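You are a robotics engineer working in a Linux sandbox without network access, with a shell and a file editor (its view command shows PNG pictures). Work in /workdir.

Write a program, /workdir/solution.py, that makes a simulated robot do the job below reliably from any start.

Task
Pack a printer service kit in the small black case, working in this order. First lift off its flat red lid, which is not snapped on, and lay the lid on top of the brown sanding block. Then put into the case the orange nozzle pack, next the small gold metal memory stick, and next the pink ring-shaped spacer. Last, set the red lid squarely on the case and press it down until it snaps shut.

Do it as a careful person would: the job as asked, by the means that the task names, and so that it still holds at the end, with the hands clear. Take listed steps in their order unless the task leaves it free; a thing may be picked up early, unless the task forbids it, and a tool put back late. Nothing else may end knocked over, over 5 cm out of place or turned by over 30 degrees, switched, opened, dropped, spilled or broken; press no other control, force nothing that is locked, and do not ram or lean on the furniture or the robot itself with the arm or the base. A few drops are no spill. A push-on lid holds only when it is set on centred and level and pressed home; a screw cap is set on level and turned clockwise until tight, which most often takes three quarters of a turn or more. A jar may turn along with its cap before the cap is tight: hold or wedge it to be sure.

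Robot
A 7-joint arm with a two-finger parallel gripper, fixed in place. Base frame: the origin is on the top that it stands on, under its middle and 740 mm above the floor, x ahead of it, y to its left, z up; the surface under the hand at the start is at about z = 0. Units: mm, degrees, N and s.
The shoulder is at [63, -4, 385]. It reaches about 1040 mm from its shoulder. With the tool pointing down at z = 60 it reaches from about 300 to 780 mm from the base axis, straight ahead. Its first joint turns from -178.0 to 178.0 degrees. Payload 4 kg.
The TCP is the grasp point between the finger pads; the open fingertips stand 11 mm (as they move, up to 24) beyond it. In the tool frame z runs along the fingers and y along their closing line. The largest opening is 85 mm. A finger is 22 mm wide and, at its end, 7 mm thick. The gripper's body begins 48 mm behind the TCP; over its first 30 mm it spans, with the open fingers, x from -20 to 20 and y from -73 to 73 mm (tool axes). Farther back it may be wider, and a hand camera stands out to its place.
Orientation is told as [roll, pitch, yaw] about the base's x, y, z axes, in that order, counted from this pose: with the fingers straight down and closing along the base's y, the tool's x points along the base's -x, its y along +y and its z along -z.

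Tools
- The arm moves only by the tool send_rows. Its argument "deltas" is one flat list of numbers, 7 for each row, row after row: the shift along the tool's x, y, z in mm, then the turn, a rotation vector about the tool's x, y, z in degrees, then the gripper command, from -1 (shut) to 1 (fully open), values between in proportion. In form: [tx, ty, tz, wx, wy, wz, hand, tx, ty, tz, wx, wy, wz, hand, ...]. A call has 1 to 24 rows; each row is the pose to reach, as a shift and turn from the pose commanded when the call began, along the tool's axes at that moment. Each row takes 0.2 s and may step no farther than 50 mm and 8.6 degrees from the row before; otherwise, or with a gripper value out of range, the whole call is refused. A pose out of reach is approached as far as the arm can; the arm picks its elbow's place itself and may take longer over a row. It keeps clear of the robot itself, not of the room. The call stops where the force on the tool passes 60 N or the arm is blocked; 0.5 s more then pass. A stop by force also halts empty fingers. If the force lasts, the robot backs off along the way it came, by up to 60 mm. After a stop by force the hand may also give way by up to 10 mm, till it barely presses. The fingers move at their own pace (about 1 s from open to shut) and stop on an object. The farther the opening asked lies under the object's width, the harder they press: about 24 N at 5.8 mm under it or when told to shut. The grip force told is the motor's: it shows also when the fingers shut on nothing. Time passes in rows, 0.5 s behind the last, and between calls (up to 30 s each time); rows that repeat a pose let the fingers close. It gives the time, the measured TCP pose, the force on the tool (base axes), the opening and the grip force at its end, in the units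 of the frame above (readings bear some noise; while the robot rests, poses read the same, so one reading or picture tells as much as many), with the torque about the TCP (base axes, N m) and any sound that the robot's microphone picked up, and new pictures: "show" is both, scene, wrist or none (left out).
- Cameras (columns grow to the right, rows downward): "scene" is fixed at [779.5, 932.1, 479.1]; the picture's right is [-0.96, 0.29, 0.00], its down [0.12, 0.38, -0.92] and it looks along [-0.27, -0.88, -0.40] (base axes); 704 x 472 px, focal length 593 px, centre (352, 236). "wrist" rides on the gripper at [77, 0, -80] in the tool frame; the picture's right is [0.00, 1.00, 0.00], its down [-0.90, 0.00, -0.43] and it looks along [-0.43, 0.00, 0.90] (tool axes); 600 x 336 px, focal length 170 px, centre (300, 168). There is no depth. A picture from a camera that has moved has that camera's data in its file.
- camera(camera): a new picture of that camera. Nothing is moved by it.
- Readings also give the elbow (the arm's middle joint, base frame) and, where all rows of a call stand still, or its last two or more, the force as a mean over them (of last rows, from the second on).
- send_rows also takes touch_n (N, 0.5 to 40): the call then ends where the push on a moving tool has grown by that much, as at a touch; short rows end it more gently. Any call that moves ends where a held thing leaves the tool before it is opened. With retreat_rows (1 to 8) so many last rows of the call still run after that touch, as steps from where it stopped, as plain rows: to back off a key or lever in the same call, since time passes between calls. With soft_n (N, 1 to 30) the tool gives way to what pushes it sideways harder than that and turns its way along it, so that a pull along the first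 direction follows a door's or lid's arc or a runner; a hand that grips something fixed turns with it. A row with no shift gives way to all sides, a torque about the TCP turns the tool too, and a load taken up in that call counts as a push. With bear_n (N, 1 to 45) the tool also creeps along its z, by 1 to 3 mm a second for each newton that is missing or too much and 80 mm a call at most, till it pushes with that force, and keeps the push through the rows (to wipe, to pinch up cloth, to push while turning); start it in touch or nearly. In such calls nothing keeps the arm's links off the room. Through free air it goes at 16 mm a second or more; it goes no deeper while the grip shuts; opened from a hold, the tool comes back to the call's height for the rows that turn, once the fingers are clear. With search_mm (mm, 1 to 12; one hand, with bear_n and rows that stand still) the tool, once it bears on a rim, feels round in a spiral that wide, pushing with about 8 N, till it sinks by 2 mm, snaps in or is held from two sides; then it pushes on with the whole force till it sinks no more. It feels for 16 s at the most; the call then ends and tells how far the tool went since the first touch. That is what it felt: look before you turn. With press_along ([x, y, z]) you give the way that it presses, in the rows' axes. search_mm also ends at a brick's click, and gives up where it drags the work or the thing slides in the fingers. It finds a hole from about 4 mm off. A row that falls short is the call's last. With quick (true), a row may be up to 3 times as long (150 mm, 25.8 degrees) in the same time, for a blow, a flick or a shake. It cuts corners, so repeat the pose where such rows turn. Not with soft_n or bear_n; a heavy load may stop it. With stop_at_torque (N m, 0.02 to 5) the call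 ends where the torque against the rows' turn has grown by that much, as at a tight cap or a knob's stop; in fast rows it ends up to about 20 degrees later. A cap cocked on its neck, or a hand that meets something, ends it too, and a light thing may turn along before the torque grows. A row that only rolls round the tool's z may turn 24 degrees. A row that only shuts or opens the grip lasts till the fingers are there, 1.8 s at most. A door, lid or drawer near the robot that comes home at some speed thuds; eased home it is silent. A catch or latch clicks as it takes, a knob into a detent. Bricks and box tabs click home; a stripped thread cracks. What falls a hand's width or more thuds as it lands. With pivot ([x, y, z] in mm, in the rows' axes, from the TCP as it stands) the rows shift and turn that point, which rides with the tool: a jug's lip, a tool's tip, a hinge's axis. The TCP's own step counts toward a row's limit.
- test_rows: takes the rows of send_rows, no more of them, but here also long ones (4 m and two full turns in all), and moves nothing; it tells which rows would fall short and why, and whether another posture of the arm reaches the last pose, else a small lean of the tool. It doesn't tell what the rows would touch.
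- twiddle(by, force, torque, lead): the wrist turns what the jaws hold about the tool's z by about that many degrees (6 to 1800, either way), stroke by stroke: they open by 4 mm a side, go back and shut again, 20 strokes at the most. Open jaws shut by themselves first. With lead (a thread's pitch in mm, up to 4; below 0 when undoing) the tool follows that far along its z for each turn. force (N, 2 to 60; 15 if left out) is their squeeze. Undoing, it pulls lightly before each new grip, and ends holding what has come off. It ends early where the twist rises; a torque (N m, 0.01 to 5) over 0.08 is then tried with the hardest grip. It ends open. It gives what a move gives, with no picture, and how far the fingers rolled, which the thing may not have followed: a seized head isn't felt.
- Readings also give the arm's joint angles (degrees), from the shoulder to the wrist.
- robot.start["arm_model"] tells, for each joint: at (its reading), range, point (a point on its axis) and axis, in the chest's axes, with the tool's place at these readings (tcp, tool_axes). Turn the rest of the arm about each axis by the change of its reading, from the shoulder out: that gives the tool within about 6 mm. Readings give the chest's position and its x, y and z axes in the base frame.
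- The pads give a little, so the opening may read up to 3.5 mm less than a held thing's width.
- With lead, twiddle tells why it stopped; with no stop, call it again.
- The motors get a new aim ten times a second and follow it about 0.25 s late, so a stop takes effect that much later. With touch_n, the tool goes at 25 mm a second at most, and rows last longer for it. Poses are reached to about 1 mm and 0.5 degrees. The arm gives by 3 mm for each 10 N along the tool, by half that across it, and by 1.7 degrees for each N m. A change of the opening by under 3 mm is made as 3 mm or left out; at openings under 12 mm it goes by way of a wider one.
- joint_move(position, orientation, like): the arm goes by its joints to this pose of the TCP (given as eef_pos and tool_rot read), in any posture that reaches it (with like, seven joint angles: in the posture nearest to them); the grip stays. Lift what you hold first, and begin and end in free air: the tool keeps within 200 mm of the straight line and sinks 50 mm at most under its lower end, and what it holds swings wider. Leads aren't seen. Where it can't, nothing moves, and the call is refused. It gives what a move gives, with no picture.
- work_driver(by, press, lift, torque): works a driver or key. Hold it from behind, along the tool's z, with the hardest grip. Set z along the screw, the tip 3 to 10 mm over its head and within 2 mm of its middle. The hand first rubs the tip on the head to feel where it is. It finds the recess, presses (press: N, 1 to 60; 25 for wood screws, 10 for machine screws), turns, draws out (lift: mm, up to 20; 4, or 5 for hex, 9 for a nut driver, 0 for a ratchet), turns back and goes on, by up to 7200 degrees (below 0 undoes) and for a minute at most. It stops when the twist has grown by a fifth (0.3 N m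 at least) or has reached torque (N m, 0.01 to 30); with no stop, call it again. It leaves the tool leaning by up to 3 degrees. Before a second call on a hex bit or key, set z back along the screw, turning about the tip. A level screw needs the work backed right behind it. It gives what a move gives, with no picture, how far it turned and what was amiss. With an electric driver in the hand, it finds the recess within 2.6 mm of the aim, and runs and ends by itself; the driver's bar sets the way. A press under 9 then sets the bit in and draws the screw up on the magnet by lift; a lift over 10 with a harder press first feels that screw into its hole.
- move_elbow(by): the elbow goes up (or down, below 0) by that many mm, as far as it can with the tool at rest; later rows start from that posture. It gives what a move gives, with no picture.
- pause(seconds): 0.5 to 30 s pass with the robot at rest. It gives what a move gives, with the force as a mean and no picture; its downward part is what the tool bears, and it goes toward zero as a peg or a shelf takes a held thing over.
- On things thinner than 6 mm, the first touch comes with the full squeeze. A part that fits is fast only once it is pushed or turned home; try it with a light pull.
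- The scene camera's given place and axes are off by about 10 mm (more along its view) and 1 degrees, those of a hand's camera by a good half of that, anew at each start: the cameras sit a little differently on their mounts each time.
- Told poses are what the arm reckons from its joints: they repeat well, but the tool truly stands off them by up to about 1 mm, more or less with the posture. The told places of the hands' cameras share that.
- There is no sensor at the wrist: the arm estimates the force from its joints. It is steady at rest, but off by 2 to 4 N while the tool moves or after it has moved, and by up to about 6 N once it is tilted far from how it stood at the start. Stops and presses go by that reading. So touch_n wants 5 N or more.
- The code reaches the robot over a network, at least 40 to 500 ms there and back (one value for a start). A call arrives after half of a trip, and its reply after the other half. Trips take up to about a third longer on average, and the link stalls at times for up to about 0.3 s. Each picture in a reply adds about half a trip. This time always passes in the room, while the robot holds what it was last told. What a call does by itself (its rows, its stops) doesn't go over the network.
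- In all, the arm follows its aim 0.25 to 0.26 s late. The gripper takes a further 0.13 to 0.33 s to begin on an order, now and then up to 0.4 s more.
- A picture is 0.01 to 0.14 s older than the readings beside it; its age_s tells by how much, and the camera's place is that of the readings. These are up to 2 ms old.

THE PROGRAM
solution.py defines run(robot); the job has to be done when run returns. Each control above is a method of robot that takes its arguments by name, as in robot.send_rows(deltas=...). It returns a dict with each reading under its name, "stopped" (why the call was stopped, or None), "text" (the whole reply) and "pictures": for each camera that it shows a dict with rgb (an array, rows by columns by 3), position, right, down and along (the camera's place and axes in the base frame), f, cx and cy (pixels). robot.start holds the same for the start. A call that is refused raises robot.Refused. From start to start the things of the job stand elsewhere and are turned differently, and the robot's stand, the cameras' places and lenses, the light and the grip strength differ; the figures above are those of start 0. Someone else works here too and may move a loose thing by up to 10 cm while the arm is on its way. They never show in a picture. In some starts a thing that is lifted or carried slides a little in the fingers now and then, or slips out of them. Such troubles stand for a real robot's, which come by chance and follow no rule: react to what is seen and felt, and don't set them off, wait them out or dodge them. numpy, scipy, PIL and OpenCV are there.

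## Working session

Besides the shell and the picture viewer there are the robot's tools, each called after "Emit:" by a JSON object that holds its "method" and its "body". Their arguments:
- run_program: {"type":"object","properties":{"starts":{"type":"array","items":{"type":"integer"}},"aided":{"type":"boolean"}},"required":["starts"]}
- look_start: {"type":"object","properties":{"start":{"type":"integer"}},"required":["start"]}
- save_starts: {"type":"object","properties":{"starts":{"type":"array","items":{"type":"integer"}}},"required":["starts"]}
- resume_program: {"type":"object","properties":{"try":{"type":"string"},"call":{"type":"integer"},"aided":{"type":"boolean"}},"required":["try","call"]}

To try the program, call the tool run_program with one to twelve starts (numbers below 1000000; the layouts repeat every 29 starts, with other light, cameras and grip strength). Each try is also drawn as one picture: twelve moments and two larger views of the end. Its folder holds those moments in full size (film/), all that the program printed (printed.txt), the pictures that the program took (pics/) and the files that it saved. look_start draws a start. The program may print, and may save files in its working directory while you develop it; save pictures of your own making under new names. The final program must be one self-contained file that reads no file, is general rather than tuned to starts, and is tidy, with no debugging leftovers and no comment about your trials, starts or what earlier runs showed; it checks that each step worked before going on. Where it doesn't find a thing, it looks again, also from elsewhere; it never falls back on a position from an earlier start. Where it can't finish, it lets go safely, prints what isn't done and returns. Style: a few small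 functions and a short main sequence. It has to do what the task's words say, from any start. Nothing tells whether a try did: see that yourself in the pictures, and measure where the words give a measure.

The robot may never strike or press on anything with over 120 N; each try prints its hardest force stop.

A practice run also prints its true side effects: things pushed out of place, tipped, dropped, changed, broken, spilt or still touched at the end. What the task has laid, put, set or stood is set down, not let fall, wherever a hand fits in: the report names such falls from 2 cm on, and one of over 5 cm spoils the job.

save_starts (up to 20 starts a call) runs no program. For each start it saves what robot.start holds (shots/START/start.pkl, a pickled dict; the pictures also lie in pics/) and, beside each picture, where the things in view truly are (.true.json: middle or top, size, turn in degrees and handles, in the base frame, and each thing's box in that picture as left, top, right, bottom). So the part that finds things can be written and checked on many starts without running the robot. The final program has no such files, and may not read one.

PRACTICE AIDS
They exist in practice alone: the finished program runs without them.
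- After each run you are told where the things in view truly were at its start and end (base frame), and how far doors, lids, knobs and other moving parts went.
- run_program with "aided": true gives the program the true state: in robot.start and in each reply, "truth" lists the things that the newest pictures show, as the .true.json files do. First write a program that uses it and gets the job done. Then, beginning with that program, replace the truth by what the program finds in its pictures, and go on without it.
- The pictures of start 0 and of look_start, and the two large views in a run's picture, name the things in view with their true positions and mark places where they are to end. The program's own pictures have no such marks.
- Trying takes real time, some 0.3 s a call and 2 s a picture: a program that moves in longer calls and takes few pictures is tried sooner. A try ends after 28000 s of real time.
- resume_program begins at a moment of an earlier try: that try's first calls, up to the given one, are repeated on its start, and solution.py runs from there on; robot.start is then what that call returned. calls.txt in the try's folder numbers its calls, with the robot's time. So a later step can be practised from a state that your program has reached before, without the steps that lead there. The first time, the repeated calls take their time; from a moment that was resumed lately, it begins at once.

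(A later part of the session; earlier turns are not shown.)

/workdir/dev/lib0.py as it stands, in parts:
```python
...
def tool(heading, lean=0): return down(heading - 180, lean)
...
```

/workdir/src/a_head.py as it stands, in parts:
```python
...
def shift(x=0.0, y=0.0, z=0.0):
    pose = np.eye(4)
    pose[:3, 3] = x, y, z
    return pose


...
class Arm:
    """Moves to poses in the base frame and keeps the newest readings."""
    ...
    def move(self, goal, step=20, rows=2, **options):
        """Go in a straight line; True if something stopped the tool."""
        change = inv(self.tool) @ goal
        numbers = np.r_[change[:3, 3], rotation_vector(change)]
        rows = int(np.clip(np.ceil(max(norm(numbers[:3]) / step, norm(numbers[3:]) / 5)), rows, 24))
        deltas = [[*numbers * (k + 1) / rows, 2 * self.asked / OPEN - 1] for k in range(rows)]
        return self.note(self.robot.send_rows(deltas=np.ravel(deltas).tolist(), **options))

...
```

Emit:
{"method": "run_program", "body": {"starts": [0,2,3,5,6,7,8,10,11,13,24,25], "aided": true}}

```text
start 0: the program ran to its end; ended at 349 s after 188 calls; force stops 0; side effects: none; picture: runs/013_start0/film.png
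truly, at the start (base frame, mm): fuse case lid middle [525.0, 41.0, 67.0], turned 84.0 degrees; sanding block middle [407.0, 170.0, 15.0], turned 138.0 degrees; nozzle pack middle [810.0, 228.0, 9.0], turned 35.0 degrees; fuse case middle [525.0, 40.0, 30.0], turned 84.0 degrees; metal memory stick middle [355.0, 53.0, 3.0], turned -91.0 degrees; pink printed spacer middle [647.0, 414.0, 10.0], turned -1.0 degrees; sponge middle [250.0, 100.0, 16.0]
truly, at the end (base frame, mm): fuse case lid middle [526.0, 40.0, 67.0], turned 84.0 degrees; sanding block middle [407.0, 170.0, 15.0], turned 138.0 degrees; fuse case middle [526.0, 40.0, 30.0], turned 84.0 degrees; pink printed cube middle [588.0, -88.0, 13.0], turned 116.0 degrees; steel tweezers middle [434.0, -80.0, 4.0], turned 166.0 degrees; tweezer leaf middle [437.0, -86.0, 4.0], turned to -0.0 degrees (shut 0.0, open 4.0); grey printed bracket middle [490.0, -152.0, 18.0], turned -32.0 degrees; blue printed gear middle [585.0, -150.0, 10.0], turned 79.0 degrees; green printed cube middle [710.0, -65.0, 13.0], turned -143.0 degrees; blue printed hook middle [651.0, -123.0, 8.0], turned -106.0 degrees; stuck first layer middle [750.0, 90.0, 9.0], turned 180.0 degrees; spare build plate middle [750.0, 90.0, 3.0], turned 180.0 degrees; ruler middle [750.0, -15.0, 2.0], turned 180.0 degrees; cross screwdriver middle [480.0, -220.0, 15.0], turned -178.0 degrees; white printed spacer middle [698.0, -166.0, 10.0], turned 42.0 degrees; sponge middle [250.0, 100.0, 16.0]
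truly, parts that move: tweezer leaf turns from 0 (shut) to 4 (open) degrees: -0 at the start, -0 to -0 on the way, -0 at the end
54 confirm block [412. 166.  15.] False pic 10
160 REFUSED joint_move it found no way there; nothing moved
161 heard thud
161 RETRY the pack slipped out
190 RETRY the pack slipped out
end 349 snapped True cpu 13

start 2: the program ran to its end; ended at 328 s after 180 calls; force stops 0; side effects: none; picture: runs/013_start2/film.png
truly, at the start (base frame, mm): fuse case lid middle [388.0, 207.0, 67.0], turned 180.0 degrees; sanding block middle [526.0, 74.0, 15.0], turned 29.0 degrees; nozzle pack middle [394.0, 310.0, 9.0], turned 177.0 degrees; fuse case middle [388.0, 207.0, 30.0], turned 180.0 degrees; metal memory stick middle [240.0, 448.0, 3.0], turned -161.0 degrees; pink printed spacer middle [561.0, 393.0, 10.0], turned 130.0 degrees; sponge middle [250.0, 150.0, 16.0]; steel tweezers middle [434.0, -30.0, 4.0], turned 166.0 degrees; tweezer leaf middle [437.0, -36.0, 4.0], turned to -0.0 degrees (shut 0.0, open 4.0); pink printed cube middle [588.0, -38.0, 13.0], turned 116.0 degrees; stuck first layer middle [750.0, 140.0, 9.0], turned 180.0 degrees; spare build plate middle [750.0, 140.0, 3.0], turned 180.0 degrees; grey printed bracket middle [490.0, -102.0, 18.0], turned -32.0 degrees
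truly, at the end (base frame, mm): fuse case lid middle [390.0, 207.0, 67.0], turned 180.0 degrees; sanding block middle [526.0, 74.0, 15.0], turned 29.0 degrees; fuse case middle [390.0, 207.0, 30.0], turned 180.0 degrees; sponge middle [250.0, 150.0, 16.0]; tweezer leaf middle [437.0, -36.0, 4.0], turned to -0.0 degrees (shut 0.0, open 4.0); steel tweezers middle [434.0, -30.0, 4.0], turned 166.0 degrees; pink printed cube middle [588.0, -38.0, 13.0], turned 116.0 degrees; grey printed bracket middle [490.0, -102.0, 18.0], turned -32.0 degrees; wire brush middle [300.0, -118.0, 20.0], turned -179.0 degrees; blue printed gear middle [585.0, -100.0, 10.0], turned 79.0 degrees; stuck first layer middle [750.0, 140.0, 9.0], turned 180.0 degrees; spare build plate middle [750.0, 140.0, 3.0], turned 180.0 degrees; green printed cube middle [710.0, -15.0, 13.0], turned -143.0 degrees; blue printed hook middle [651.0, -73.0, 8.0], turned -106.0 degrees; cross screwdriver middle [480.0, -170.0, 15.0], turned -178.0 degrees; microfibre cloth middle [23.0, 55.0, 3.0], its own corners [[174.0, 222.0, 3.0], [-142.0, 205.0, 4.0], [-128.0, -111.0, 3.0], [190.0, -96.0, 5.0]], 100% lying open
truly, parts that move: tweezer leaf turns from 0 (shut) to 4 (open) degrees: -0 at the start, -0 to -0 on the way, -0 at the end
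125 RETRY the fingers missed the pack
173 heard thud
173 RETRY the pack slipped out
end 328 snapped True cpu 11

start 3: the program ran to its end; ended at 483 s after 260 calls; force stops 0; side effects: none; picture: runs/013_start3/film.png
truly, at the start (base frame, mm): fuse case lid middle [443.0, -104.0, 67.0], turned 98.0 degrees; sanding block middle [203.0, -221.0, 15.0], turned -116.0 degrees; nozzle pack middle [442.0, -274.0, 9.0], turned -173.0 degrees; fuse case middle [443.0, -105.0, 30.0], turned 98.0 degrees; metal memory stick middle [598.0, 2.0, 3.0], turned -44.0 degrees; pink printed spacer middle [433.0, 71.0, 10.0], turned -111.0 degrees; sponge middle [283.0, -71.0, 16.0]
truly, at the end (base frame, mm): fuse case lid middle [443.0, -106.0, 67.0], turned 98.0 degrees; sanding block middle [203.0, -221.0, 15.0], turned -116.0 degrees; fuse case middle [443.0, -106.0, 30.0], turned 98.0 degrees; sponge middle [283.0, -71.0, 16.0]; tweezer leaf middle [284.0, -334.0, 4.0], turned to -0.0 degrees (shut 0.0, open 4.0); steel tweezers middle [285.0, -328.0, 4.0], turned 121.0 degrees; pink printed cube middle [389.0, -443.0, 13.0], turned 71.0 degrees; grey printed bracket middle [274.0, -419.0, 18.0], turned -77.0 degrees; wire brush middle [129.0, -296.0, 20.0], turned 136.0 degrees; microfibre cloth middle [55.0, 22.0, 3.0], its own corners [[280.0, 35.0, 3.0], [45.0, 245.0, 4.0], [-169.0, 12.0, 3.0], [66.0, -203.0, 5.0]], 100% lying open
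truly, parts that move: tweezer leaf turns from 0 (shut) to 4 (open) degrees: -0 at the start, -0 to -0 on the way, -0 at the end; sliding caliper jaw slides from 0 (shut) to 150 (open) mm: 21 at the start, 21 to 21 on the way, 21 at the end
154 not spotted case pic 24
154 not spotted case pic 24
166 not spotted case pic 27
166 not spotted case pic 27
178 not spotted case pic 30
178 not spotted case pic 30
185 RETRY the case doesn't stay put
191 not spotted case pic 34
191 not spotted case pic 34
203 not spotted case pic 37
203 not spotted case pic 37
214 not spotted case pic 40
214 not spotted case pic 40
221 RETRY the case doesn't stay put
227 not spotted case pic 44
227 not spotted case pic 44
239 not spotted case pic 47
239 not spotted case pic 47
250 RETRY the case doesn't stay put
254 not spotted case pic 52
254 not spotted case pic 52
266 not spotted case pic 55
266 not spotted case pic 55
278 not spotted case pic 58
278 not spotted case pic 58
285 RETRY the case doesn't stay put
291 not spotted case pic 62
291 not spotted case pic 62
302 not spotted case pic 65
302 not spotted case pic 65
314 RETRY the case doesn't stay put
318 not spotted case pic 70
318 not spotted case pic 70
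330 not spotted case pic 73
330 not spotted case pic 73
341 not spotted case pic 76
341 not spotted case pic 76
348 RETRY the case doesn't stay put
355 not spotted case pic 80
355 not spotted case pic 80
end 483 snapped True cpu 29

start 5: the program ran to its end; ended at 504 s after 312 calls; force stops 0; side effects: none; picture: runs/013_start5/film.png
truly, at the start (base frame, mm): fuse case lid middle [381.0, 246.0, 67.0], turned 0.0 degrees; sanding block middle [458.0, 137.0, 15.0], turned 79.0 degrees; nozzle pack middle [810.0, 345.0, 9.0], turned 21.0 degrees; fuse case middle [381.0, 246.0, 30.0], turned 0.0 degrees; metal memory stick middle [420.0, 307.0, 3.0], turned -21.0 degrees; pink printed spacer middle [480.0, 518.0, 10.0], turned -161.0 degrees; steel tweezers middle [434.0, 20.0, 4.0], turned 166.0 degrees; tweezer leaf middle [437.0, 14.0, 4.0], turned to -0.0 degrees (shut 0.0, open 4.0); grey printed bracket middle [490.0, -52.0, 18.0], turned -32.0 degrees; pink printed cube middle [588.0, 12.0, 13.0], turned 116.0 degrees; blue printed gear middle [585.0, -50.0, 10.0], turned 79.0 degrees; cross screwdriver middle [480.0, -120.0, 15.0], turned -178.0 degrees; blue printed hook middle [651.0, -23.0, 8.0], turned -106.0 degrees; green printed cube middle [710.0, 35.0, 13.0], turned -143.0 degrees; wire brush middle [300.0, -68.0, 20.0], turned -179.0 degrees; hex key middle [670.0, -115.0, 3.0], turned -175.0 degrees
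truly, at the end (base frame, mm): fuse case lid middle [379.0, 246.0, 67.0], turned 0.0 degrees; sanding block middle [458.0, 137.0, 15.0], turned 79.0 degrees; fuse case middle [379.0, 246.0, 30.0], turned 0.0 degrees; sponge middle [250.0, 200.0, 16.0]; tweezer leaf middle [437.0, 14.0, 4.0], turned to -0.0 degrees (shut 0.0, open 4.0); steel tweezers middle [434.0, 20.0, 4.0], turned 166.0 degrees; grey printed bracket middle [490.0, -52.0, 18.0], turned -32.0 degrees; pink printed cube middle [588.0, 12.0, 13.0], turned 116.0 degrees; wire brush middle [300.0, -68.0, 20.0], turned -179.0 degrees; blue printed gear middle [585.0, -50.0, 10.0], turned 79.0 degrees; stuck first layer middle [750.0, 190.0, 9.0], turned 180.0 degrees; spare build plate middle [750.0, 190.0, 3.0], turned 180.0 degrees; cross screwdriver middle [480.0, -120.0, 15.0], turned -178.0 degrees; microfibre cloth middle [23.0, 105.0, 3.0], its own corners [[173.0, 272.0, 3.0], [-142.0, 255.0, 4.0], [-128.0, -61.0, 3.0], [190.0, -46.0, 5.0]], 100% lying open; blue printed hook middle [651.0, -23.0, 8.0], turned -106.0 degrees; green printed cube middle [710.0, 35.0, 13.0], turned -143.0 degrees
truly, parts that move: tweezer leaf turns from 0 (shut) to 4 (open) degrees: -0 at the start, -0 to -0 on the way, -0 at the end
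101 RETRY the lid didn't come to rest where it should
145 not spotted case pic 27
145 not spotted case pic 27
153 not spotted case pic 30
153 not spotted case pic 30
162 not spotted case pic 33
162 not spotted case pic 33
167 RETRY the case doesn't stay put
173 not spotted case pic 37
173 not spotted case pic 37
181 not spotted case pic 40
181 not spotted case pic 40
190 not spotted case pic 43
190 not spotted case pic 43
195 RETRY the case doesn't stay put
201 not spotted case pic 47
201 not spotted case pic 47
209 not spotted case pic 50
209 not spotted case pic 50
218 not spotted case pic 53
218 not spotted case pic 53
223 RETRY the case doesn't stay put
228 not spotted case pic 57
228 not spotted case pic 57
237 not spotted case pic 60
237 not spotted case pic 60
246 not spotted case pic 63
246 not spotted case pic 63
251 RETRY the case doesn't stay put
257 not spotted case pic 67
257 not spotted case pic 67
265 not spotted case pic 70
265 not spotted case pic 70
274 not spotted case pic 73
274 not spotted case pic 73
279 RETRY the case doesn't stay put
285 not spotted case pic 77
285 not spotted case pic 77
293 not spotted case pic 80
293 not spotted case pic 80
302 not spotted case pic 83
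302 not spotted case pic 83
308 RETRY the case doesn't stay put
313 not spotted case pic 87
313 not spotted case pic 87
348 RETRY the stick slipped out
393 RETRY the stick had to be turned first
end 504 snapped True cpu 33

start 6: the program ran to its end; ended at 278 s after 165 calls; force stops 0; side effects: none; picture: runs/013_start6/film.png
truly, at the start (base frame, mm): fuse case lid middle [449.0, 362.0, 67.0], turned 180.0 degrees; sanding block middle [462.0, 145.0, 15.0], turned 48.0 degrees; nozzle pack middle [687.0, 361.0, 9.0], turned -141.0 degrees; fuse case middle [450.0, 362.0, 30.0], turned 180.0 degrees; metal memory stick middle [378.0, 521.0, 3.0], turned -160.0 degrees; pink printed spacer middle [595.0, 529.0, 10.0], turned 165.0 degrees; pink printed cube middle [588.0, 12.0, 13.0], turned 116.0 degrees; blue printed gear middle [585.0, -50.0, 10.0], turned 79.0 degrees; grey printed bracket middle [490.0, -52.0, 18.0], turned -32.0 degrees; blue printed hook middle [651.0, -23.0, 8.0], turned -106.0 degrees; cross screwdriver middle [480.0, -120.0, 15.0], turned -178.0 degrees; steel tweezers middle [434.0, 20.0, 4.0], turned 166.0 degrees; tweezer leaf middle [437.0, 14.0, 4.0], turned to -0.0 degrees (shut 0.0, open 4.0); white printed spacer middle [698.0, -66.0, 10.0], turned 42.0 degrees; hex key middle [670.0, -115.0, 3.0], turned -175.0 degrees; green printed cube middle [710.0, 35.0, 13.0], turned -143.0 degrees
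truly, at the end (base frame, mm): fuse case lid middle [450.0, 364.0, 67.0], turned -180.0 degrees; sanding block middle [463.0, 145.0, 15.0], turned 48.0 degrees; fuse case middle [450.0, 364.0, 30.0], turned -180.0 degrees; sponge middle [250.0, 200.0, 16.0]; stuck first layer middle [748.0, 192.0, 9.0], turned 179.0 degrees; spare build plate middle [748.0, 192.0, 3.0], turned 179.0 degrees; steel tweezers middle [434.0, 20.0, 4.0], turned 166.0 degrees; tweezer leaf middle [437.0, 14.0, 4.0], turned to -0.0 degrees (shut 0.0, open 4.0); pink printed cube middle [588.0, 12.0, 13.0], turned 116.0 degrees; grey printed bracket middle [490.0, -52.0, 18.0], turned -32.0 degrees; ruler middle [750.0, 85.0, 2.0], turned 180.0 degrees
truly, parts that move: tweezer leaf turns from 0 (shut) to 4 (open) degrees: -0 at the start, -0 to -0 on the way, -0 at the end
134 heard thud
134 RETRY the pack slipped out
end 278 snapped True cpu 11

start 7: the program ran to its end; ended at 486 s after 244 calls; force stops 0; side effects: none; picture: runs/013_start7/film.png
truly, at the start (base frame, mm): fuse case lid middle [533.0, 204.0, 67.0], turned 149.0 degrees; sanding block middle [363.0, 115.0, 15.0], turned -50.0 degrees; nozzle pack middle [848.0, 286.0, 9.0], turned 102.0 degrees; fuse case middle [534.0, 204.0, 30.0], turned 149.0 degrees; metal memory stick middle [204.0, 392.0, 3.0], turned -143.0 degrees; pink printed spacer middle [603.0, 428.0, 10.0], turned -37.0 degrees; sponge middle [250.0, 150.0, 16.0]
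truly, at the end (base frame, mm): fuse case lid middle [362.0, 116.0, 36.0], turned 130.0 degrees; sanding block middle [363.0, 115.0, 15.0], turned -50.0 degrees; nozzle pack middle [852.0, 284.0, 9.0], turned 88.0 degrees; fuse case middle [533.0, 203.0, 30.0], turned 149.0 degrees; metal memory stick middle [204.0, 392.0, 3.0], turned -143.0 degrees; pink printed spacer middle [603.0, 428.0, 10.0], turned -37.0 degrees; stuck first layer middle [750.0, 140.0, 9.0], turned 180.0 degrees; spare build plate middle [750.0, 140.0, 3.0], turned 180.0 degrees; grey filament spool middle [1040.0, 100.0, 33.0], turned -60.0 degrees; ruler middle [750.0, 35.0, 2.0], turned 180.0 degrees; orange printed star middle [818.0, -19.0, 6.0], turned 153.0 degrees; green printed cube middle [710.0, -15.0, 13.0], turned -143.0 degrees; orange printed gear middle [765.0, -50.0, 10.0], turned 180.0 degrees; glue stick middle [850.0, -80.0, 49.0], turned 180.0 degrees; black memory card middle [905.0, -70.0, 1.0], turned -155.0 degrees; marker pen middle [1050.0, -30.0, 9.0], turned -178.0 degrees
truly, parts that move: tweezer leaf turns from 0 (shut) to 4 (open) degrees: -0 at the start, -0 to -0 on the way, -0 at the end; kitchen scale tare button slides from 0 (shut) to 2 (open) mm: -0 at the start, -0 to -0 on the way, -0 at the end
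84 confirm stick [853. 263.  21.] False pic 17
178 RETRY the pack had to be turned first
223 RETRY the pack had to be turned first
261 RETRY the pack had to be turned first
292 RETRY the pack had to be turned first
318 heard thud
318 RETRY the pack slipped out
362 RETRY the pack had to be turned first
392 RETRY the pack had to be turned first
439 RETRY the pack had to be turned first
484 RETRY the pack had to be turned first
Stopped: the pack had to be turned first. Not done: put the nozzle pack into the case; put the memory stick into the case; put the spacer into the case; snap the lid shut on the case.
end 486 snapped False cpu 11

start 8: the program ran to its end; ended at 255 s after 151 calls; force stops 0; side effects: none; picture: runs/013_start8/film.png
truly, at the start (base frame, mm): fuse case lid middle [247.0, -525.0, 67.0], turned -171.0 degrees; sanding block middle [65.0, -272.0, 15.0], turned -63.0 degrees; nozzle pack middle [391.0, -628.0, 9.0], turned -49.0 degrees; fuse case middle [248.0, -525.0, 30.0], turned -171.0 degrees; metal memory stick middle [504.0, -494.0, 3.0], turned -143.0 degrees; pink printed spacer middle [348.0, -307.0, 10.0], turned 31.0 degrees; steel tweezers middle [20.0, -434.0, 4.0], turned 76.0 degrees; tweezer leaf middle [14.0, -437.0, 4.0], turned to -0.0 degrees (shut 0.0, open 4.0); grey printed bracket middle [-52.0, -490.0, 18.0], turned -122.0 degrees; pink printed cube middle [12.0, -588.0, 13.0], turned 26.0 degrees; blue printed gear middle [-50.0, -585.0, 10.0], turned -11.0 degrees; cross screwdriver middle [-120.0, -480.0, 15.0], turned 92.0 degrees; wire brush middle [-68.0, -300.0, 20.0], turned 91.0 degrees; blue printed hook middle [-23.0, -651.0, 8.0], turned 164.0 degrees; sponge middle [200.0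, -250.0, 16.0]; green printed cube middle [35.0, -710.0, 13.0], turned 127.0 degrees
truly, at the end (base frame, mm): fuse case lid middle [247.0, -526.0, 66.0], turned -171.0 degrees; sanding block middle [65.0, -272.0, 15.0], turned -64.0 degrees; fuse case middle [247.0, -526.0, 30.0], turned -171.0 degrees; stuck first layer middle [190.0, -750.0, 9.0], turned 90.0 degrees; spare build plate middle [190.0, -750.0, 3.0], turned 90.0 degrees; pink printed cube middle [12.0, -588.0, 13.0], turned 26.0 degrees; steel tweezers middle [20.0, -434.0, 4.0], turned 76.0 degrees; tweezer leaf middle [14.0, -437.0, 4.0], turned to -0.0 degrees (shut 0.0, open 4.0); sponge middle [200.0, -250.0, 16.0]; green printed cube middle [35.0, -710.0, 13.0], turned 127.0 degrees; ruler middle [85.0, -750.0, 2.0], turned 90.0 degrees; grey printed bracket middle [-52.0, -490.0, 18.0], turned -122.0 degrees; blue printed hook middle [-23.0, -651.0, 8.0], turned 164.0 degrees; blue printed gear middle [-50.0, -585.0, 10.0], turned -11.0 degrees; orange printed gear middle [0.0, -765.0, 10.0], turned 90.0 degrees; white printed spacer middle [-66.0, -698.0, 10.0], turned -48.0 degrees
truly, parts that move: tweezer leaf turns from 0 (shut) to 4 (open) degrees: -0 at the start, -0 to -0 on the way, -0 at the end; sliding caliper jaw slides from 0 (shut) to 150 (open) mm: 21 at the start, 21 to 21 on the way, 21 at the end
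end 254 snapped True cpu 14

start 10: the program ran to its end; ended at 313 s after 164 calls; force stops 0; side effects: none; picture: runs/013_start10/film.png
truly, at the start (base frame, mm): fuse case lid middle [424.0, 225.0, 67.0], turned -134.0 degrees; sanding block middle [519.0, 73.0, 15.0], turned -79.0 degrees; nozzle pack middle [505.0, 411.0, 9.0], turned 3.0 degrees; fuse case middle [425.0, 226.0, 30.0], turned -134.0 degrees; metal memory stick middle [341.0, 425.0, 3.0], turned 150.0 degrees; pink printed spacer middle [406.0, 320.0, 10.0], turned -36.0 degrees; steel tweezers middle [434.0, -30.0, 4.0], turned 166.0 degrees; tweezer leaf middle [437.0, -36.0, 4.0], turned to -0.0 degrees (shut 0.0, open 4.0); grey printed bracket middle [490.0, -102.0, 18.0], turned -32.0 degrees; pink printed cube middle [588.0, -38.0, 13.0], turned 116.0 degrees; blue printed gear middle [585.0, -100.0, 10.0], turned 79.0 degrees; cross screwdriver middle [480.0, -170.0, 15.0], turned -178.0 degrees; blue printed hook middle [651.0, -73.0, 8.0], turned -106.0 degrees; wire brush middle [300.0, -118.0, 20.0], turned -179.0 degrees; green printed cube middle [710.0, -15.0, 13.0], turned -143.0 degrees; hex key middle [670.0, -165.0, 3.0], turned -175.0 degrees
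truly, at the end (base frame, mm): fuse case lid middle [426.0, 225.0, 66.0], turned -135.0 degrees; sanding block middle [519.0, 73.0, 15.0], turned -79.0 degrees; fuse case middle [426.0, 225.0, 30.0], turned -135.0 degrees; sponge middle [250.0, 150.0, 16.0]; steel tweezers middle [434.0, -30.0, 4.0], turned 166.0 degrees; tweezer leaf middle [437.0, -36.0, 4.0], turned to -0.0 degrees (shut 0.0, open 4.0); pink printed cube middle [588.0, -38.0, 13.0], turned 116.0 degrees; grey printed bracket middle [490.0, -102.0, 18.0], turned -32.0 degrees; stuck first layer middle [750.0, 140.0, 9.0], turned 180.0 degrees; spare build plate middle [750.0, 140.0, 3.0], turned 180.0 degrees; blue printed gear middle [585.0, -100.0, 10.0], turned 79.0 degrees; green printed cube middle [710.0, -15.0, 13.0], turned -143.0 degrees; wire brush middle [300.0, -118.0, 20.0], turned -179.0 degrees; blue printed hook middle [651.0, -73.0, 8.0], turned -106.0 degrees; ruler middle [750.0, 35.0, 2.0], turned 180.0 degrees; cross screwdriver middle [480.0, -170.0, 15.0], turned -178.0 degrees
truly, parts that move: tweezer leaf turns from 0 (shut) to 4 (open) degrees: -0 at the start, -0 to -0 on the way, -0 at the end
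160 RETRY the fingers missed the stick
183 heard thud
183 RETRY the stick slipped out
end 313 snapped True cpu 13

start 11: the program ran to its end; ended at 316 s after 145 calls; force stops 0; side effects: none; picture: runs/013_start11/film.png
truly, at the start (base frame, mm): fuse case lid middle [407.0, 157.0, 67.0], turned -122.0 degrees; sanding block middle [533.0, 16.0, 15.0], turned -175.0 degrees; nozzle pack middle [650.0, 354.0, 9.0], turned -92.0 degrees; fuse case middle [407.0, 157.0, 30.0], turned -122.0 degrees; metal memory stick middle [342.0, 295.0, 3.0], turned 138.0 degrees; pink printed spacer middle [567.0, 298.0, 10.0], turned 72.0 degrees; sponge middle [250.0, 100.0, 16.0]
truly, at the end (base frame, mm): fuse case lid middle [406.0, 157.0, 66.0], turned -122.0 degrees; sanding block middle [534.0, 16.0, 15.0], turned -175.0 degrees; fuse case middle [406.0, 157.0, 30.0], turned -122.0 degrees; sponge middle [250.0, 100.0, 16.0]; tweezer leaf middle [437.0, -86.0, 4.0], turned to -0.0 degrees (shut 0.0, open 4.0); steel tweezers middle [434.0, -80.0, 4.0], turned 166.0 degrees; pink printed cube middle [588.0, -88.0, 13.0], turned 116.0 degrees; grey printed bracket middle [490.0, -152.0, 18.0], turned -32.0 degrees; wire brush middle [300.0, -168.0, 20.0], turned -179.0 degrees; stuck first layer middle [750.0, 90.0, 9.0], turned 180.0 degrees; spare build plate middle [750.0, 90.0, 3.0], turned 180.0 degrees; blue printed gear middle [585.0, -150.0, 10.0], turned 79.0 degrees; green printed cube middle [710.0, -65.0, 13.0], turned -143.0 degrees; blue printed hook middle [651.0, -123.0, 8.0], turned -106.0 degrees; cross screwdriver middle [480.0, -220.0, 15.0], turned -178.0 degrees; ruler middle [750.0, -15.0, 2.0], turned 180.0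 degrees
truly, parts that move: tweezer leaf turns from 0 (shut) to 4 (open) degrees: -0 at the start, -0 to -0 on the way, -0 at the end
end 315 snapped True cpu 12

start 13: the program ran to its end; ended at 362 s after 175 calls; force stops 0; side effects: none; picture: runs/013_start13/film.png
truly, at the start (base frame, mm): fuse case lid middle [397.0, 232.0, 67.0], turned -61.0 degrees; sanding block middle [432.0, 93.0, 15.0], turned -139.0 degrees; nozzle pack middle [731.0, 426.0, 9.0], turned 152.0 degrees; fuse case middle [397.0, 232.0, 30.0], turned -61.0 degrees; metal memory stick middle [252.0, 234.0, 3.0], turned -23.0 degrees; pink printed spacer middle [573.0, 331.0, 10.0], turned -131.0 degrees; orange filament spool middle [610.0, -380.0, 453.0], turned -140.0 degrees; masking tape middle [390.0, -380.0, 433.0], turned 180.0 degrees; pink printed cube middle [588.0, -38.0, 13.0], turned 116.0 degrees; grey printed bracket middle [490.0, -102.0, 18.0], turned -32.0 degrees; blue printed gear middle [585.0, -100.0, 10.0], turned 79.0 degrees; cross screwdriver middle [480.0, -170.0, 15.0], turned -178.0 degrees; insulating tape middle [280.0, -320.0, 430.0], turned 180.0 degrees; steel tweezers middle [434.0, -30.0, 4.0], turned 166.0 degrees; tweezer leaf middle [437.0, -36.0, 4.0], turned to -0.0 degrees (shut 0.0, open 4.0); blue printed hook middle [651.0, -73.0, 8.0], turned -106.0 degrees
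truly, at the end (base frame, mm): fuse case lid middle [397.0, 232.0, 67.0], turned -61.0 degrees; sanding block middle [432.0, 93.0, 15.0], turned -139.0 degrees; fuse case middle [397.0, 232.0, 30.0], turned -61.0 degrees; sponge middle [250.0, 150.0, 16.0]; tweezer leaf middle [437.0, -36.0, 4.0], turned to -0.0 degrees (shut 0.0, open 4.0); steel tweezers middle [434.0, -30.0, 4.0], turned 166.0 degrees; pink printed cube middle [588.0, -38.0, 13.0], turned 116.0 degrees; grey printed bracket middle [490.0, -102.0, 18.0], turned -32.0 degrees; wire brush middle [300.0, -118.0, 20.0], turned -179.0 degrees; stuck first layer middle [750.0, 140.0, 9.0], turned 180.0 degrees; spare build plate middle [750.0, 140.0, 3.0], turned 180.0 degrees; blue printed gear middle [585.0, -100.0, 10.0], turned 79.0 degrees; green printed cube middle [710.0, -15.0, 13.0], turned -143.0 degrees; blue printed hook middle [651.0, -73.0, 8.0], turned -106.0 degrees; ruler middle [750.0, 35.0, 2.0], turned 180.0 degrees; cross screwdriver middle [480.0, -170.0, 15.0], turned -178.0 degrees
truly, parts that move: tweezer leaf turns from 0 (shut) to 4 (open) degrees: -0 at the start, -0 to -0 on the way, -0 at the end
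174 not spotted case pic 27
174 not spotted case pic 27
185 not spotted case pic 30
185 not spotted case pic 30
198 not spotted case pic 33
198 not spotted case pic 33
205 RETRY the case doesn't stay put
272 not spotted stick pic 42
end 362 snapped True cpu 15

start 24: the program ran to its end; ended at 277 s after 142 calls; force stops 0; side effects: none; picture: runs/013_start24/film.png
truly, at the start (base frame, mm): fuse case lid middle [399.0, 344.0, 67.0], turned 180.0 degrees; sanding block middle [385.0, 268.0, 15.0], turned -2.0 degrees; nozzle pack middle [562.0, 307.0, 9.0], turned 155.0 degrees; fuse case middle [400.0, 344.0, 30.0], turned 180.0 degrees; metal memory stick middle [148.0, 347.0, 3.0], turned -62.0 degrees; pink printed spacer middle [598.0, 466.0, 10.0], turned -146.0 degrees; sponge middle [200.0, 200.0, 16.0]
truly, at the end (base frame, mm): fuse case lid middle [401.0, 344.0, 66.0], turned 179.0 degrees; sanding block middle [385.0, 268.0, 15.0], turned -2.0 degrees; fuse case middle [401.0, 344.0, 30.0], turned 179.0 degrees; sponge middle [200.0, 200.0, 16.0]; steel tweezers middle [384.0, 20.0, 4.0], turned 166.0 degrees; tweezer leaf middle [387.0, 14.0, 4.0], turned to -0.0 degrees (shut 0.0, open 4.0); stuck first layer middle [700.0, 190.0, 9.0], turned 180.0 degrees; spare build plate middle [700.0, 190.0, 3.0], turned 180.0 degrees; pink printed cube middle [538.0, 12.0, 13.0], turned 116.0 degrees; grey printed bracket middle [440.0, -52.0, 18.0], turned -32.0 degrees; ruler middle [700.0, 85.0, 2.0], turned 180.0 degrees; green printed cube middle [660.0, 35.0, 13.0], turned -143.0 degrees; blue printed gear middle [535.0, -50.0, 10.0], turned 79.0 degrees
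truly, parts that move: tweezer leaf turns from 0 (shut) to 4 (open) degrees: -0 at the start, -0 to -0 on the way, -0 at the end
end 276 snapped True cpu 12

start 25: the program ran to its end; ended at 310 s after 151 calls; force stops 0; side effects: none; picture: runs/013_start25/film.png
truly, at the start (base frame, mm): fuse case lid middle [124.0, -451.0, 67.0], turned 66.0 degrees; sanding block middle [4.0, -253.0, 15.0], turned -158.0 degrees; nozzle pack middle [271.0, -537.0, 9.0], turned 40.0 degrees; fuse case middle [124.0, -451.0, 30.0], turned 66.0 degrees; metal memory stick middle [307.0, -342.0, 3.0], turned -41.0 degrees; pink printed spacer middle [455.0, -542.0, 10.0], turned -103.0 degrees; sponge middle [150.0, -200.0, 16.0]; stuck first layer middle [140.0, -700.0, 9.0], turned 90.0 degrees; spare build plate middle [140.0, -700.0, 3.0], turned 90.0 degrees
truly, at the end (base frame, mm): fuse case lid middle [125.0, -451.0, 67.0], turned 66.0 degrees; sanding block middle [4.0, -253.0, 15.0], turned -158.0 degrees; fuse case middle [125.0, -450.0, 30.0], turned 66.0 degrees; steel tweezers middle [-30.0, -384.0, 4.0], turned 76.0 degrees; tweezer leaf middle [-36.0, -387.0, 4.0], turned to -0.0 degrees (shut 0.0, open 4.0); pink printed cube middle [-38.0, -538.0, 13.0], turned 26.0 degrees; grey printed bracket middle [-102.0, -440.0, 18.0], turned -122.0 degrees; blue printed gear middle [-100.0, -535.0, 10.0], turned -11.0 degrees; sponge middle [150.0, -200.0, 16.0]; green printed cube middle [-15.0, -660.0, 13.0], turned 127.0 degrees; stuck first layer middle [140.0, -700.0, 9.0], turned 90.0 degrees; blue printed hook middle [-73.0, -601.0, 8.0], turned 164.0 degrees; spare build plate middle [140.0, -700.0, 3.0], turned 90.0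 degrees; ruler middle [35.0, -700.0, 2.0], turned 90.0 degrees; cross screwdriver middle [-170.0, -430.0, 15.0], turned 92.0 degrees; wire brush middle [-118.0, -250.0, 20.0], turned 91.0 degrees
truly, parts that move: tweezer leaf turns from 0 (shut) to 4 (open) degrees: -0 at the start, -0 to -0 on the way, -0 at the end
end 309 snapped True cpu 12
```

```bash
cd /workdir; for s in 0 2 6 7 5 10; do echo == $s; grep -B5 "slipped" runs/013_start$s/events.txt | grep -v "^pic" | sed 's/\[[-0-9, ]*\] w/ w/' | cut -c1-150; done; grep -A1 -B3 "REFUSED" runs/013_start0/events.txt | cut -c1-200
```

```text
== 0
158 #82 send_rows [773.3, 202.1, 121.9]  w39.5/23.2 F[0.8, -2.6, 0.2] None None
160 #83 send_rows [773.5, 201.9, 141.5]  w39.5/22.9 F[1.2, -2.5, -1.5] None None
160 REFUSED joint_move it found no way there; nothing moved
161 #85 send_rows [773.8, 202.5, 162.1]  w17.8/1.0 F[0.7, -4.0, 0.8] stopped in row 2: the held thing left the tool; the commanded pose is now the mea
161 heard thud
161 RETRY the pack slipped out
--
180 #96 send_rows [773.2, 203.3, 108.2]  w47.9/0.1 F[1.6, -2.5, 1.2] None None
181 #97 send_rows [774.1, 203.6, 108.5]  w47.9/0.1 F[1.6, -2.2, 0.7] None None
186 #98 send_rows [773.1, 202.7, 26.2]  w47.9/0.0 F[-0.3, -0.4, 1.6] None None
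188 #99 send_rows [773.2, 202.5, 26.6]  w39.2/23.3 F[-0.2, -0.4, 1.8] None None
190 #100 send_rows [772.5, 202.4, 102.7]  w28.0/0.2 F[-0.1, -2.9, 0.6] stopped in row 6: the held thing left the tool; the commanded pose is now the m
190 RETRY the pack slipped out
== 2
167 #89 send_rows [500.4, 284.3, 163.4]  w39.1/31.6 F[3.1, 0.7, -0.5] None None
169 #90 joint_move [467.6, 278.0, 169.8]  w39.1/31.6 F[1.7, 0.5, -0.7] None None
172 #91 joint_move [385.4, 307.3, 208.7]  w39.1/31.9 F[1.8, 0.2, -0.5] None None
173 #92 send_rows [385.1, 306.8, 169.1]  w12.5/1.0 F[0.0, 2.1, -0.1] stopped in row 3: the held thing left the tool; the commanded pose is now the mea
173 heard thud
173 RETRY the pack slipped out
== 6
130 #73 send_rows [654.3, 335.3, 121.0]  w39.2/31.8 F[-3.2, 2.4, -5.2] None None
131 #74 send_rows [655.4, 334.9, 141.0]  w39.2/32.4 F[-3.6, 2.5, -6.9] None None
132 #75 send_rows [655.1, 335.0, 161.2]  w39.2/31.7 F[-3.7, 3.4, -2.8] None None
134 #76 joint_move [643.3, 284.2, 151.3]  w20.4/1.1 F[-2.9, 1.6, -2.0] the held thing left the tool; the commanded pose is now the measured one thud
134 heard thud
134 RETRY the pack slipped out
== 7
312 #157 send_rows [845.9, 286.7, 21.9]  w85.1/0.1 F[0.8, 0.2, 0.2] None None
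314 #158 send_rows [846.0, 286.3, 23.1]  w78.7/24.2 F[-1.4, 1.8, 2.6] None None
316 #159 send_rows [845.6, 286.1, 115.9]  w78.7/23.8 F[-2.0, -0.3, -1.0] None None
318 #160 send_rows [845.7, 286.3, 136.1]  w68.0/0.0 F[0.5, 1.1, 0.4] stopped in row 2: the held thing left the tool; the commanded pose is now the mea
318 heard thud
318 RETRY the pack slipped out
== 5
340 #222 send_rows [419.6, 306.5, 101.6]  w69.9/0.0 F[-0.8, -1.3, 0.1] None None
341 #223 send_rows [419.2, 307.0, 100.5]  w69.9/0.1 F[0.9, -1.4, -1.8] None None
345 #224 send_rows [418.4, 306.7, 22.8]  w69.9/0.0 F[-0.2, -0.9, 0.1] None None
347 #225 send_rows [419.0, 306.2, 23.3]  w50.0/38.2 F[-0.3, -1.1, 0.1] None None
348 #226 send_rows [418.6, 306.5, 76.9]  w30.7/1.2 F[1.9, -0.1, -1.0] stopped in row 5: the held thing left the tool; the commanded pose is now the me
348 RETRY the stick slipped out
== 10
177 #95 send_rows [287.3, 449.9, 24.6]  w36.0/0.0 F[-0.5, 1.4, 1.5] None None
179 #96 send_rows [287.4, 449.9, 25.0]  w16.0/25.8 F[-0.6, 0.8, 2.0] None None
181 #97 send_rows [287.6, 449.6, 120.0]  w16.0/25.2 F[-1.3, 0.0, -1.1] None None
183 #98 joint_move [302.5, 439.5, 119.0]  w0.0/20.9 F[-0.9, 0.6, 0.1] the held thing left the tool; the commanded pose is now the measured one thud
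183 heard thud
183 RETRY the stick slipped out
156 #81 send_rows [774.0, 202.0, 27.7] [10, 70, 3, 81, 64, -21, -44] w39.5/23.2 F[2.1, -2.3, 1.8] None None
158 #82 send_rows [773.3, 202.1, 121.9] [8, 59, -2, 84, 86, -16, -64] w39.5/23.2 F[0.8, -2.6, 0.2] None None
160 #83 send_rows [773.5, 201.9, 141.5] [8, 57, -1, 84, 92, -17, -71] w39.5/22.9 F[1.2, -2.5, -1.5] None None
160 REFUSED joint_move it found no way there; nothing moved
161 #85 send_rows [773.8, 202.5, 162.1] [10, 55, 2, 84, 97, -18, -78] w17.8/1.0 F[0.7, -4.0, 0.8] stopped in row 2: the held thing left the tool; the commanded pose is now the measured one thud
```

```bash
cd /workdir; sed -n '/^147\|^14[0-9] grip pack/,/^20[0-9] /p' runs/013_start0/events.txt | cut -c1-150 | head -60; grep -n "" runs/013_start0/calls.txt | sed -n '96,101p' | cut -c1-150
```

```text
147 #76 send_rows [774.0, 202.5, 106.8] [8, 61, -1, 83, 81, -17, -60] w59.8/0.0 F[0.1, -2.2, 2.4] None None
pic 27 wrist
147 fit pack 0.91 [-0.8, -1.6, 0.0] moved 1
147 grip pack (40, 60, 0.0, array([774., 202.,  27.]), 42)
148 #78 send_rows [774.0, 202.5, 107.2] [8, 61, -1, 84, 81, -17, -60] w59.8/0.1 F[0.0, -2.2, 2.3] None None
149 #79 send_rows [774.6, 201.1, 105.6] [8, 61, -1, 84, 80, -17, -58] w59.8/0.1 F[-1.0, -2.1, 2.2] None None
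154 #80 send_rows [773.7, 201.9, 27.0] [10, 70, 3, 80, 64, -21, -44] w59.8/0.0 F[2.1, -2.3, 1.6] None None
156 #81 send_rows [774.0, 202.0, 27.7] [10, 70, 3, 81, 64, -21, -44] w39.5/23.2 F[2.1, -2.3, 1.8] None None
158 #82 send_rows [773.3, 202.1, 121.9] [8, 59, -2, 84, 86, -16, -64] w39.5/23.2 F[0.8, -2.6, 0.2] None None
160 #83 send_rows [773.5, 201.9, 141.5] [8, 57, -1, 84, 92, -17, -71] w39.5/22.9 F[1.2, -2.5, -1.5] None None
160 REFUSED joint_move it found no way there; nothing moved
161 #85 send_rows [773.8, 202.5, 162.1] [10, 55, 2, 84, 97, -18, -78] w17.8/1.0 F[0.7, -4.0, 0.8] stopped in row 2: the held thing left the tool; the 
161 heard thud
161 RETRY the pack slipped out
163 #86 send_rows [773.7, 202.2, 161.7] [10, 55, 2, 84, 97, -18, -78] w25.9/0.1 F[0.6, -4.1, 0.7] None None
166 #87 joint_move [807.6, 170.0, 221.9] [15, 50, 2, 84, 51, 3, -43] w25.9/0.1 F[0.1, -0.7, 1.3] None None
169 #88 joint_move [707.9, 209.4, 215.3] [20, 45, 0, 83, 10, 26, -13] w25.9/0.1 F[-0.4, -1.1, 1.4] None None
pic 28 wrist
169 fit pack 0.87 [-0.4, -0.3, 0.0] moved 2
171 #90 joint_move [756.1, 219.0, 115.7] [19, 59, 0, 73, 10, 22, -12] w25.9/0.1 F[1.0, -1.0, 1.1] None None
pic 29 wrist
171 fit pack 0.9 [-0.8, -0.6, 0.0] moved 1
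171 confirm pack [809. 226.   9.] True pic 29
171 grip pack (40, 48, 1.0, array([773., 204.,  27.]), 42)
173 #92 send_rows [755.9, 219.2, 116.4] [19, 59, 0, 74, 11, 22, -12] w47.9/0.1 F[1.0, -1.2, 0.7] None None
176 #93 joint_move [813.5, 177.7, 128.8] [14, 60, 0, 78, 42, 2, -32] w47.9/0.0 F[-0.3, -1.8, 0.6] None None
178 #94 joint_move [773.1, 203.1, 108.1] [8, 60, -1, 83, 83, -17, -61] w47.9/0.0 F[1.6, -2.5, 1.3] None None
pic 30 wrist
178 fit pack 0.9 [-0.8, -0.9, 0.0] moved 0
178 grip pack (40, 48, 1.0, array([773., 203.,  27.]), 42)
180 #96 send_rows [773.2, 203.3, 108.2] [8, 60, -1, 83, 83, -17, -61] w47.9/0.1 F[1.6, -2.5, 1.2] None None
181 #97 send_rows [774.1, 203.6, 108.5] [8, 61, -2, 83, 83, -17, -61] w47.9/0.1 F[1.6, -2.2, 0.7] None None
186 #98 send_rows [773.1, 202.7, 26.2] [9, 70, 2, 80, 65, -21, -44] w47.9/0.0 F[-0.3, -0.4, 1.6] None None
188 #99 send_rows [773.2, 202.5, 26.6] [9, 70, 2, 80, 65, -21, -44] w39.2/23.3 F[-0.2, -0.4, 1.8] None None
190 #100 send_rows [772.5, 202.4, 102.7] [8, 61, -1, 84, 80, -17, -58] w28.0/0.2 F[-0.1, -2.9, 0.6] stopped in row 6: the held thing left the tool; th
190 RETRY the pack slipped out
192 #101 send_rows [772.3, 202.5, 102.6] [8, 61, -1, 84, 80, -18, -58] w36.4/0.0 F[0.6, -2.2, 0.7] None None
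193 #102 send_rows [772.8, 202.6, 110.1] [7, 60, -2, 84, 82, -17, -60] w36.4/0.0 F[-0.3, -2.4, 0.1] None None
196 #103 joint_move [796.0, 170.8, 182.3] [13, 52, -2, 83, 50, 5, -39] w36.4/0.1 F[1.7, -1.0, 0.8] None None
199 #104 joint_move [707.2, 210.8, 215.3] [20, 45, 0, 83, 10, 27, -12] w36.4/0.1 F[0.5, -1.2, 1.1] None None
pic 31 wrist
199 fit pack 0.89 [-0.3, -0.3, 0.0] moved 1
200 #106 joint_move [754.9, 219.4, 116.0] [20, 59, 1, 74, 10, 22, -12] w36.4/0.1 F[-1.5, -1.7, 1.3] None None
96:96 181.2 s send_rows
97:97 186.1 s send_rows
98:98 188.3 s send_rows
99:99 190.2 s send_rows
100:100 191.8 s send_rows
101:101 193.0 s send_rows
```

```bash
cd /workdir; cp solution.py /tmp/solution_keep.py; cat src/a_head.py > solution.py; cat >> solution.py <<'E'

def run(robot):
    arm = Arm(robot); arm.asked = 0; ims = []
    for k in range(10):
        stopped = arm.move(shift(z=12) @ arm.tool, step=3)
        r = robot.camera(camera="wrist"); ims.append(r["pictures"]["wrist"]["rgb"][120:336, 200:400, ::-1])
        t = robot.pause(seconds=0.5)
        print(t["time"], arm.tool[2, 3], arm.opening, stopped, t["ft_force"], t["torque"])
    cv2.imwrite("strip.png", np.vstack([np.hstack(ims[:5]), np.hstack(ims[5:])]))
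E
```

```text
(no output)
```

Emit:
{"method": "resume_program", "body": {"try": "runs/013_start0", "call": 98}}

```text
start 0: the program ran to its end; ended at 221 s after 30 calls; force stops 0; side effects: none; picture: runs/014_start0/film.png
truly, at the start (base frame, mm): fuse case lid middle [525.0, 41.0, 67.0], turned 84.0 degrees; sanding block middle [407.0, 170.0, 15.0], turned 138.0 degrees; nozzle pack middle [810.0, 228.0, 9.0], turned 35.0 degrees; fuse case middle [525.0, 40.0, 30.0], turned 84.0 degrees; metal memory stick middle [355.0, 53.0, 3.0], turned -91.0 degrees; pink printed spacer middle [647.0, 414.0, 10.0], turned -1.0 degrees; sponge middle [250.0, 100.0, 16.0]
truly, at the end (base frame, mm): fuse case lid middle [406.0, 169.0, 36.0], turned -42.0 degrees; sanding block middle [407.0, 170.0, 15.0], turned 138.0 degrees; nozzle pack middle [809.0, 229.0, 9.0], turned 36.0 degrees; fuse case middle [524.0, 40.0, 30.0], turned 84.0 degrees; metal memory stick middle [355.0, 53.0, 3.0], turned -91.0 degrees; pink printed spacer middle [647.0, 414.0, 10.0], turned -1.0 degrees; stuck first layer middle [750.0, 90.0, 9.0], turned 180.0 degrees; spare build plate middle [750.0, 90.0, 3.0], turned 180.0 degrees; ruler middle [750.0, -15.0, 2.0], turned 180.0 degrees; green printed cube middle [710.0, -65.0, 13.0], turned -143.0 degrees; orange printed star middle [818.0, -69.0, 6.0], turned 153.0 degrees; grey filament spool middle [1040.0, 50.0, 33.0], turned -60.0 degrees; orange printed gear middle [765.0, -100.0, 10.0], turned 180.0 degrees; glue stick middle [850.0, -130.0, 49.0], turned 180.0 degrees; pink printed cube middle [588.0, -88.0, 13.0], turned 116.0 degrees; blue printed hook middle [651.0, -123.0, 8.0], turned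 -106.0 degrees
truly, parts that move: tweezer leaf turns from 0 (shut) to 4 (open) degrees: -0 at the start, -0 to -0 on the way, -0 at the end
192.0 38.7 39.2 False [-0.3, -2.7, 0.5] [0.4, -0.02, 0.04]
195.0 50.3 39.2 False [-1.6, -1.6, 0.4] [0.33, -0.26, -0.13]
198.5 62.5 28.7 True [-0.7, -2.3, 1.1] [0.32, -0.12, -0.08]
201.7 74.5 0.0 False [-0.2, -1.7, -0.1] [0.33, -0.15, -0.16]
204.9 86.2 0.0 False [0.5, -1.7, -1.5] [0.35, -0.13, 0.18]
208.1 98.6 0.0 False [0.1, -1.0, 0.0] [0.15, -0.05, -0.03]
211.4 110.4 0.0 False [1.2, -1.7, 0.8] [0.3, 0.24, 0.16]
214.6 122.4 0.0 False [-0.9, -1.8, 0.6] [0.29, -0.07, 0.02]
217.8 134.4 0.0 False [-0.3, -1.8, -0.8] [0.28, -0.16, 0.06]
221.0 145.7 0.0 False [-0.4, -1.4, -1.0] [0.26, -0.26, 0.05]
```

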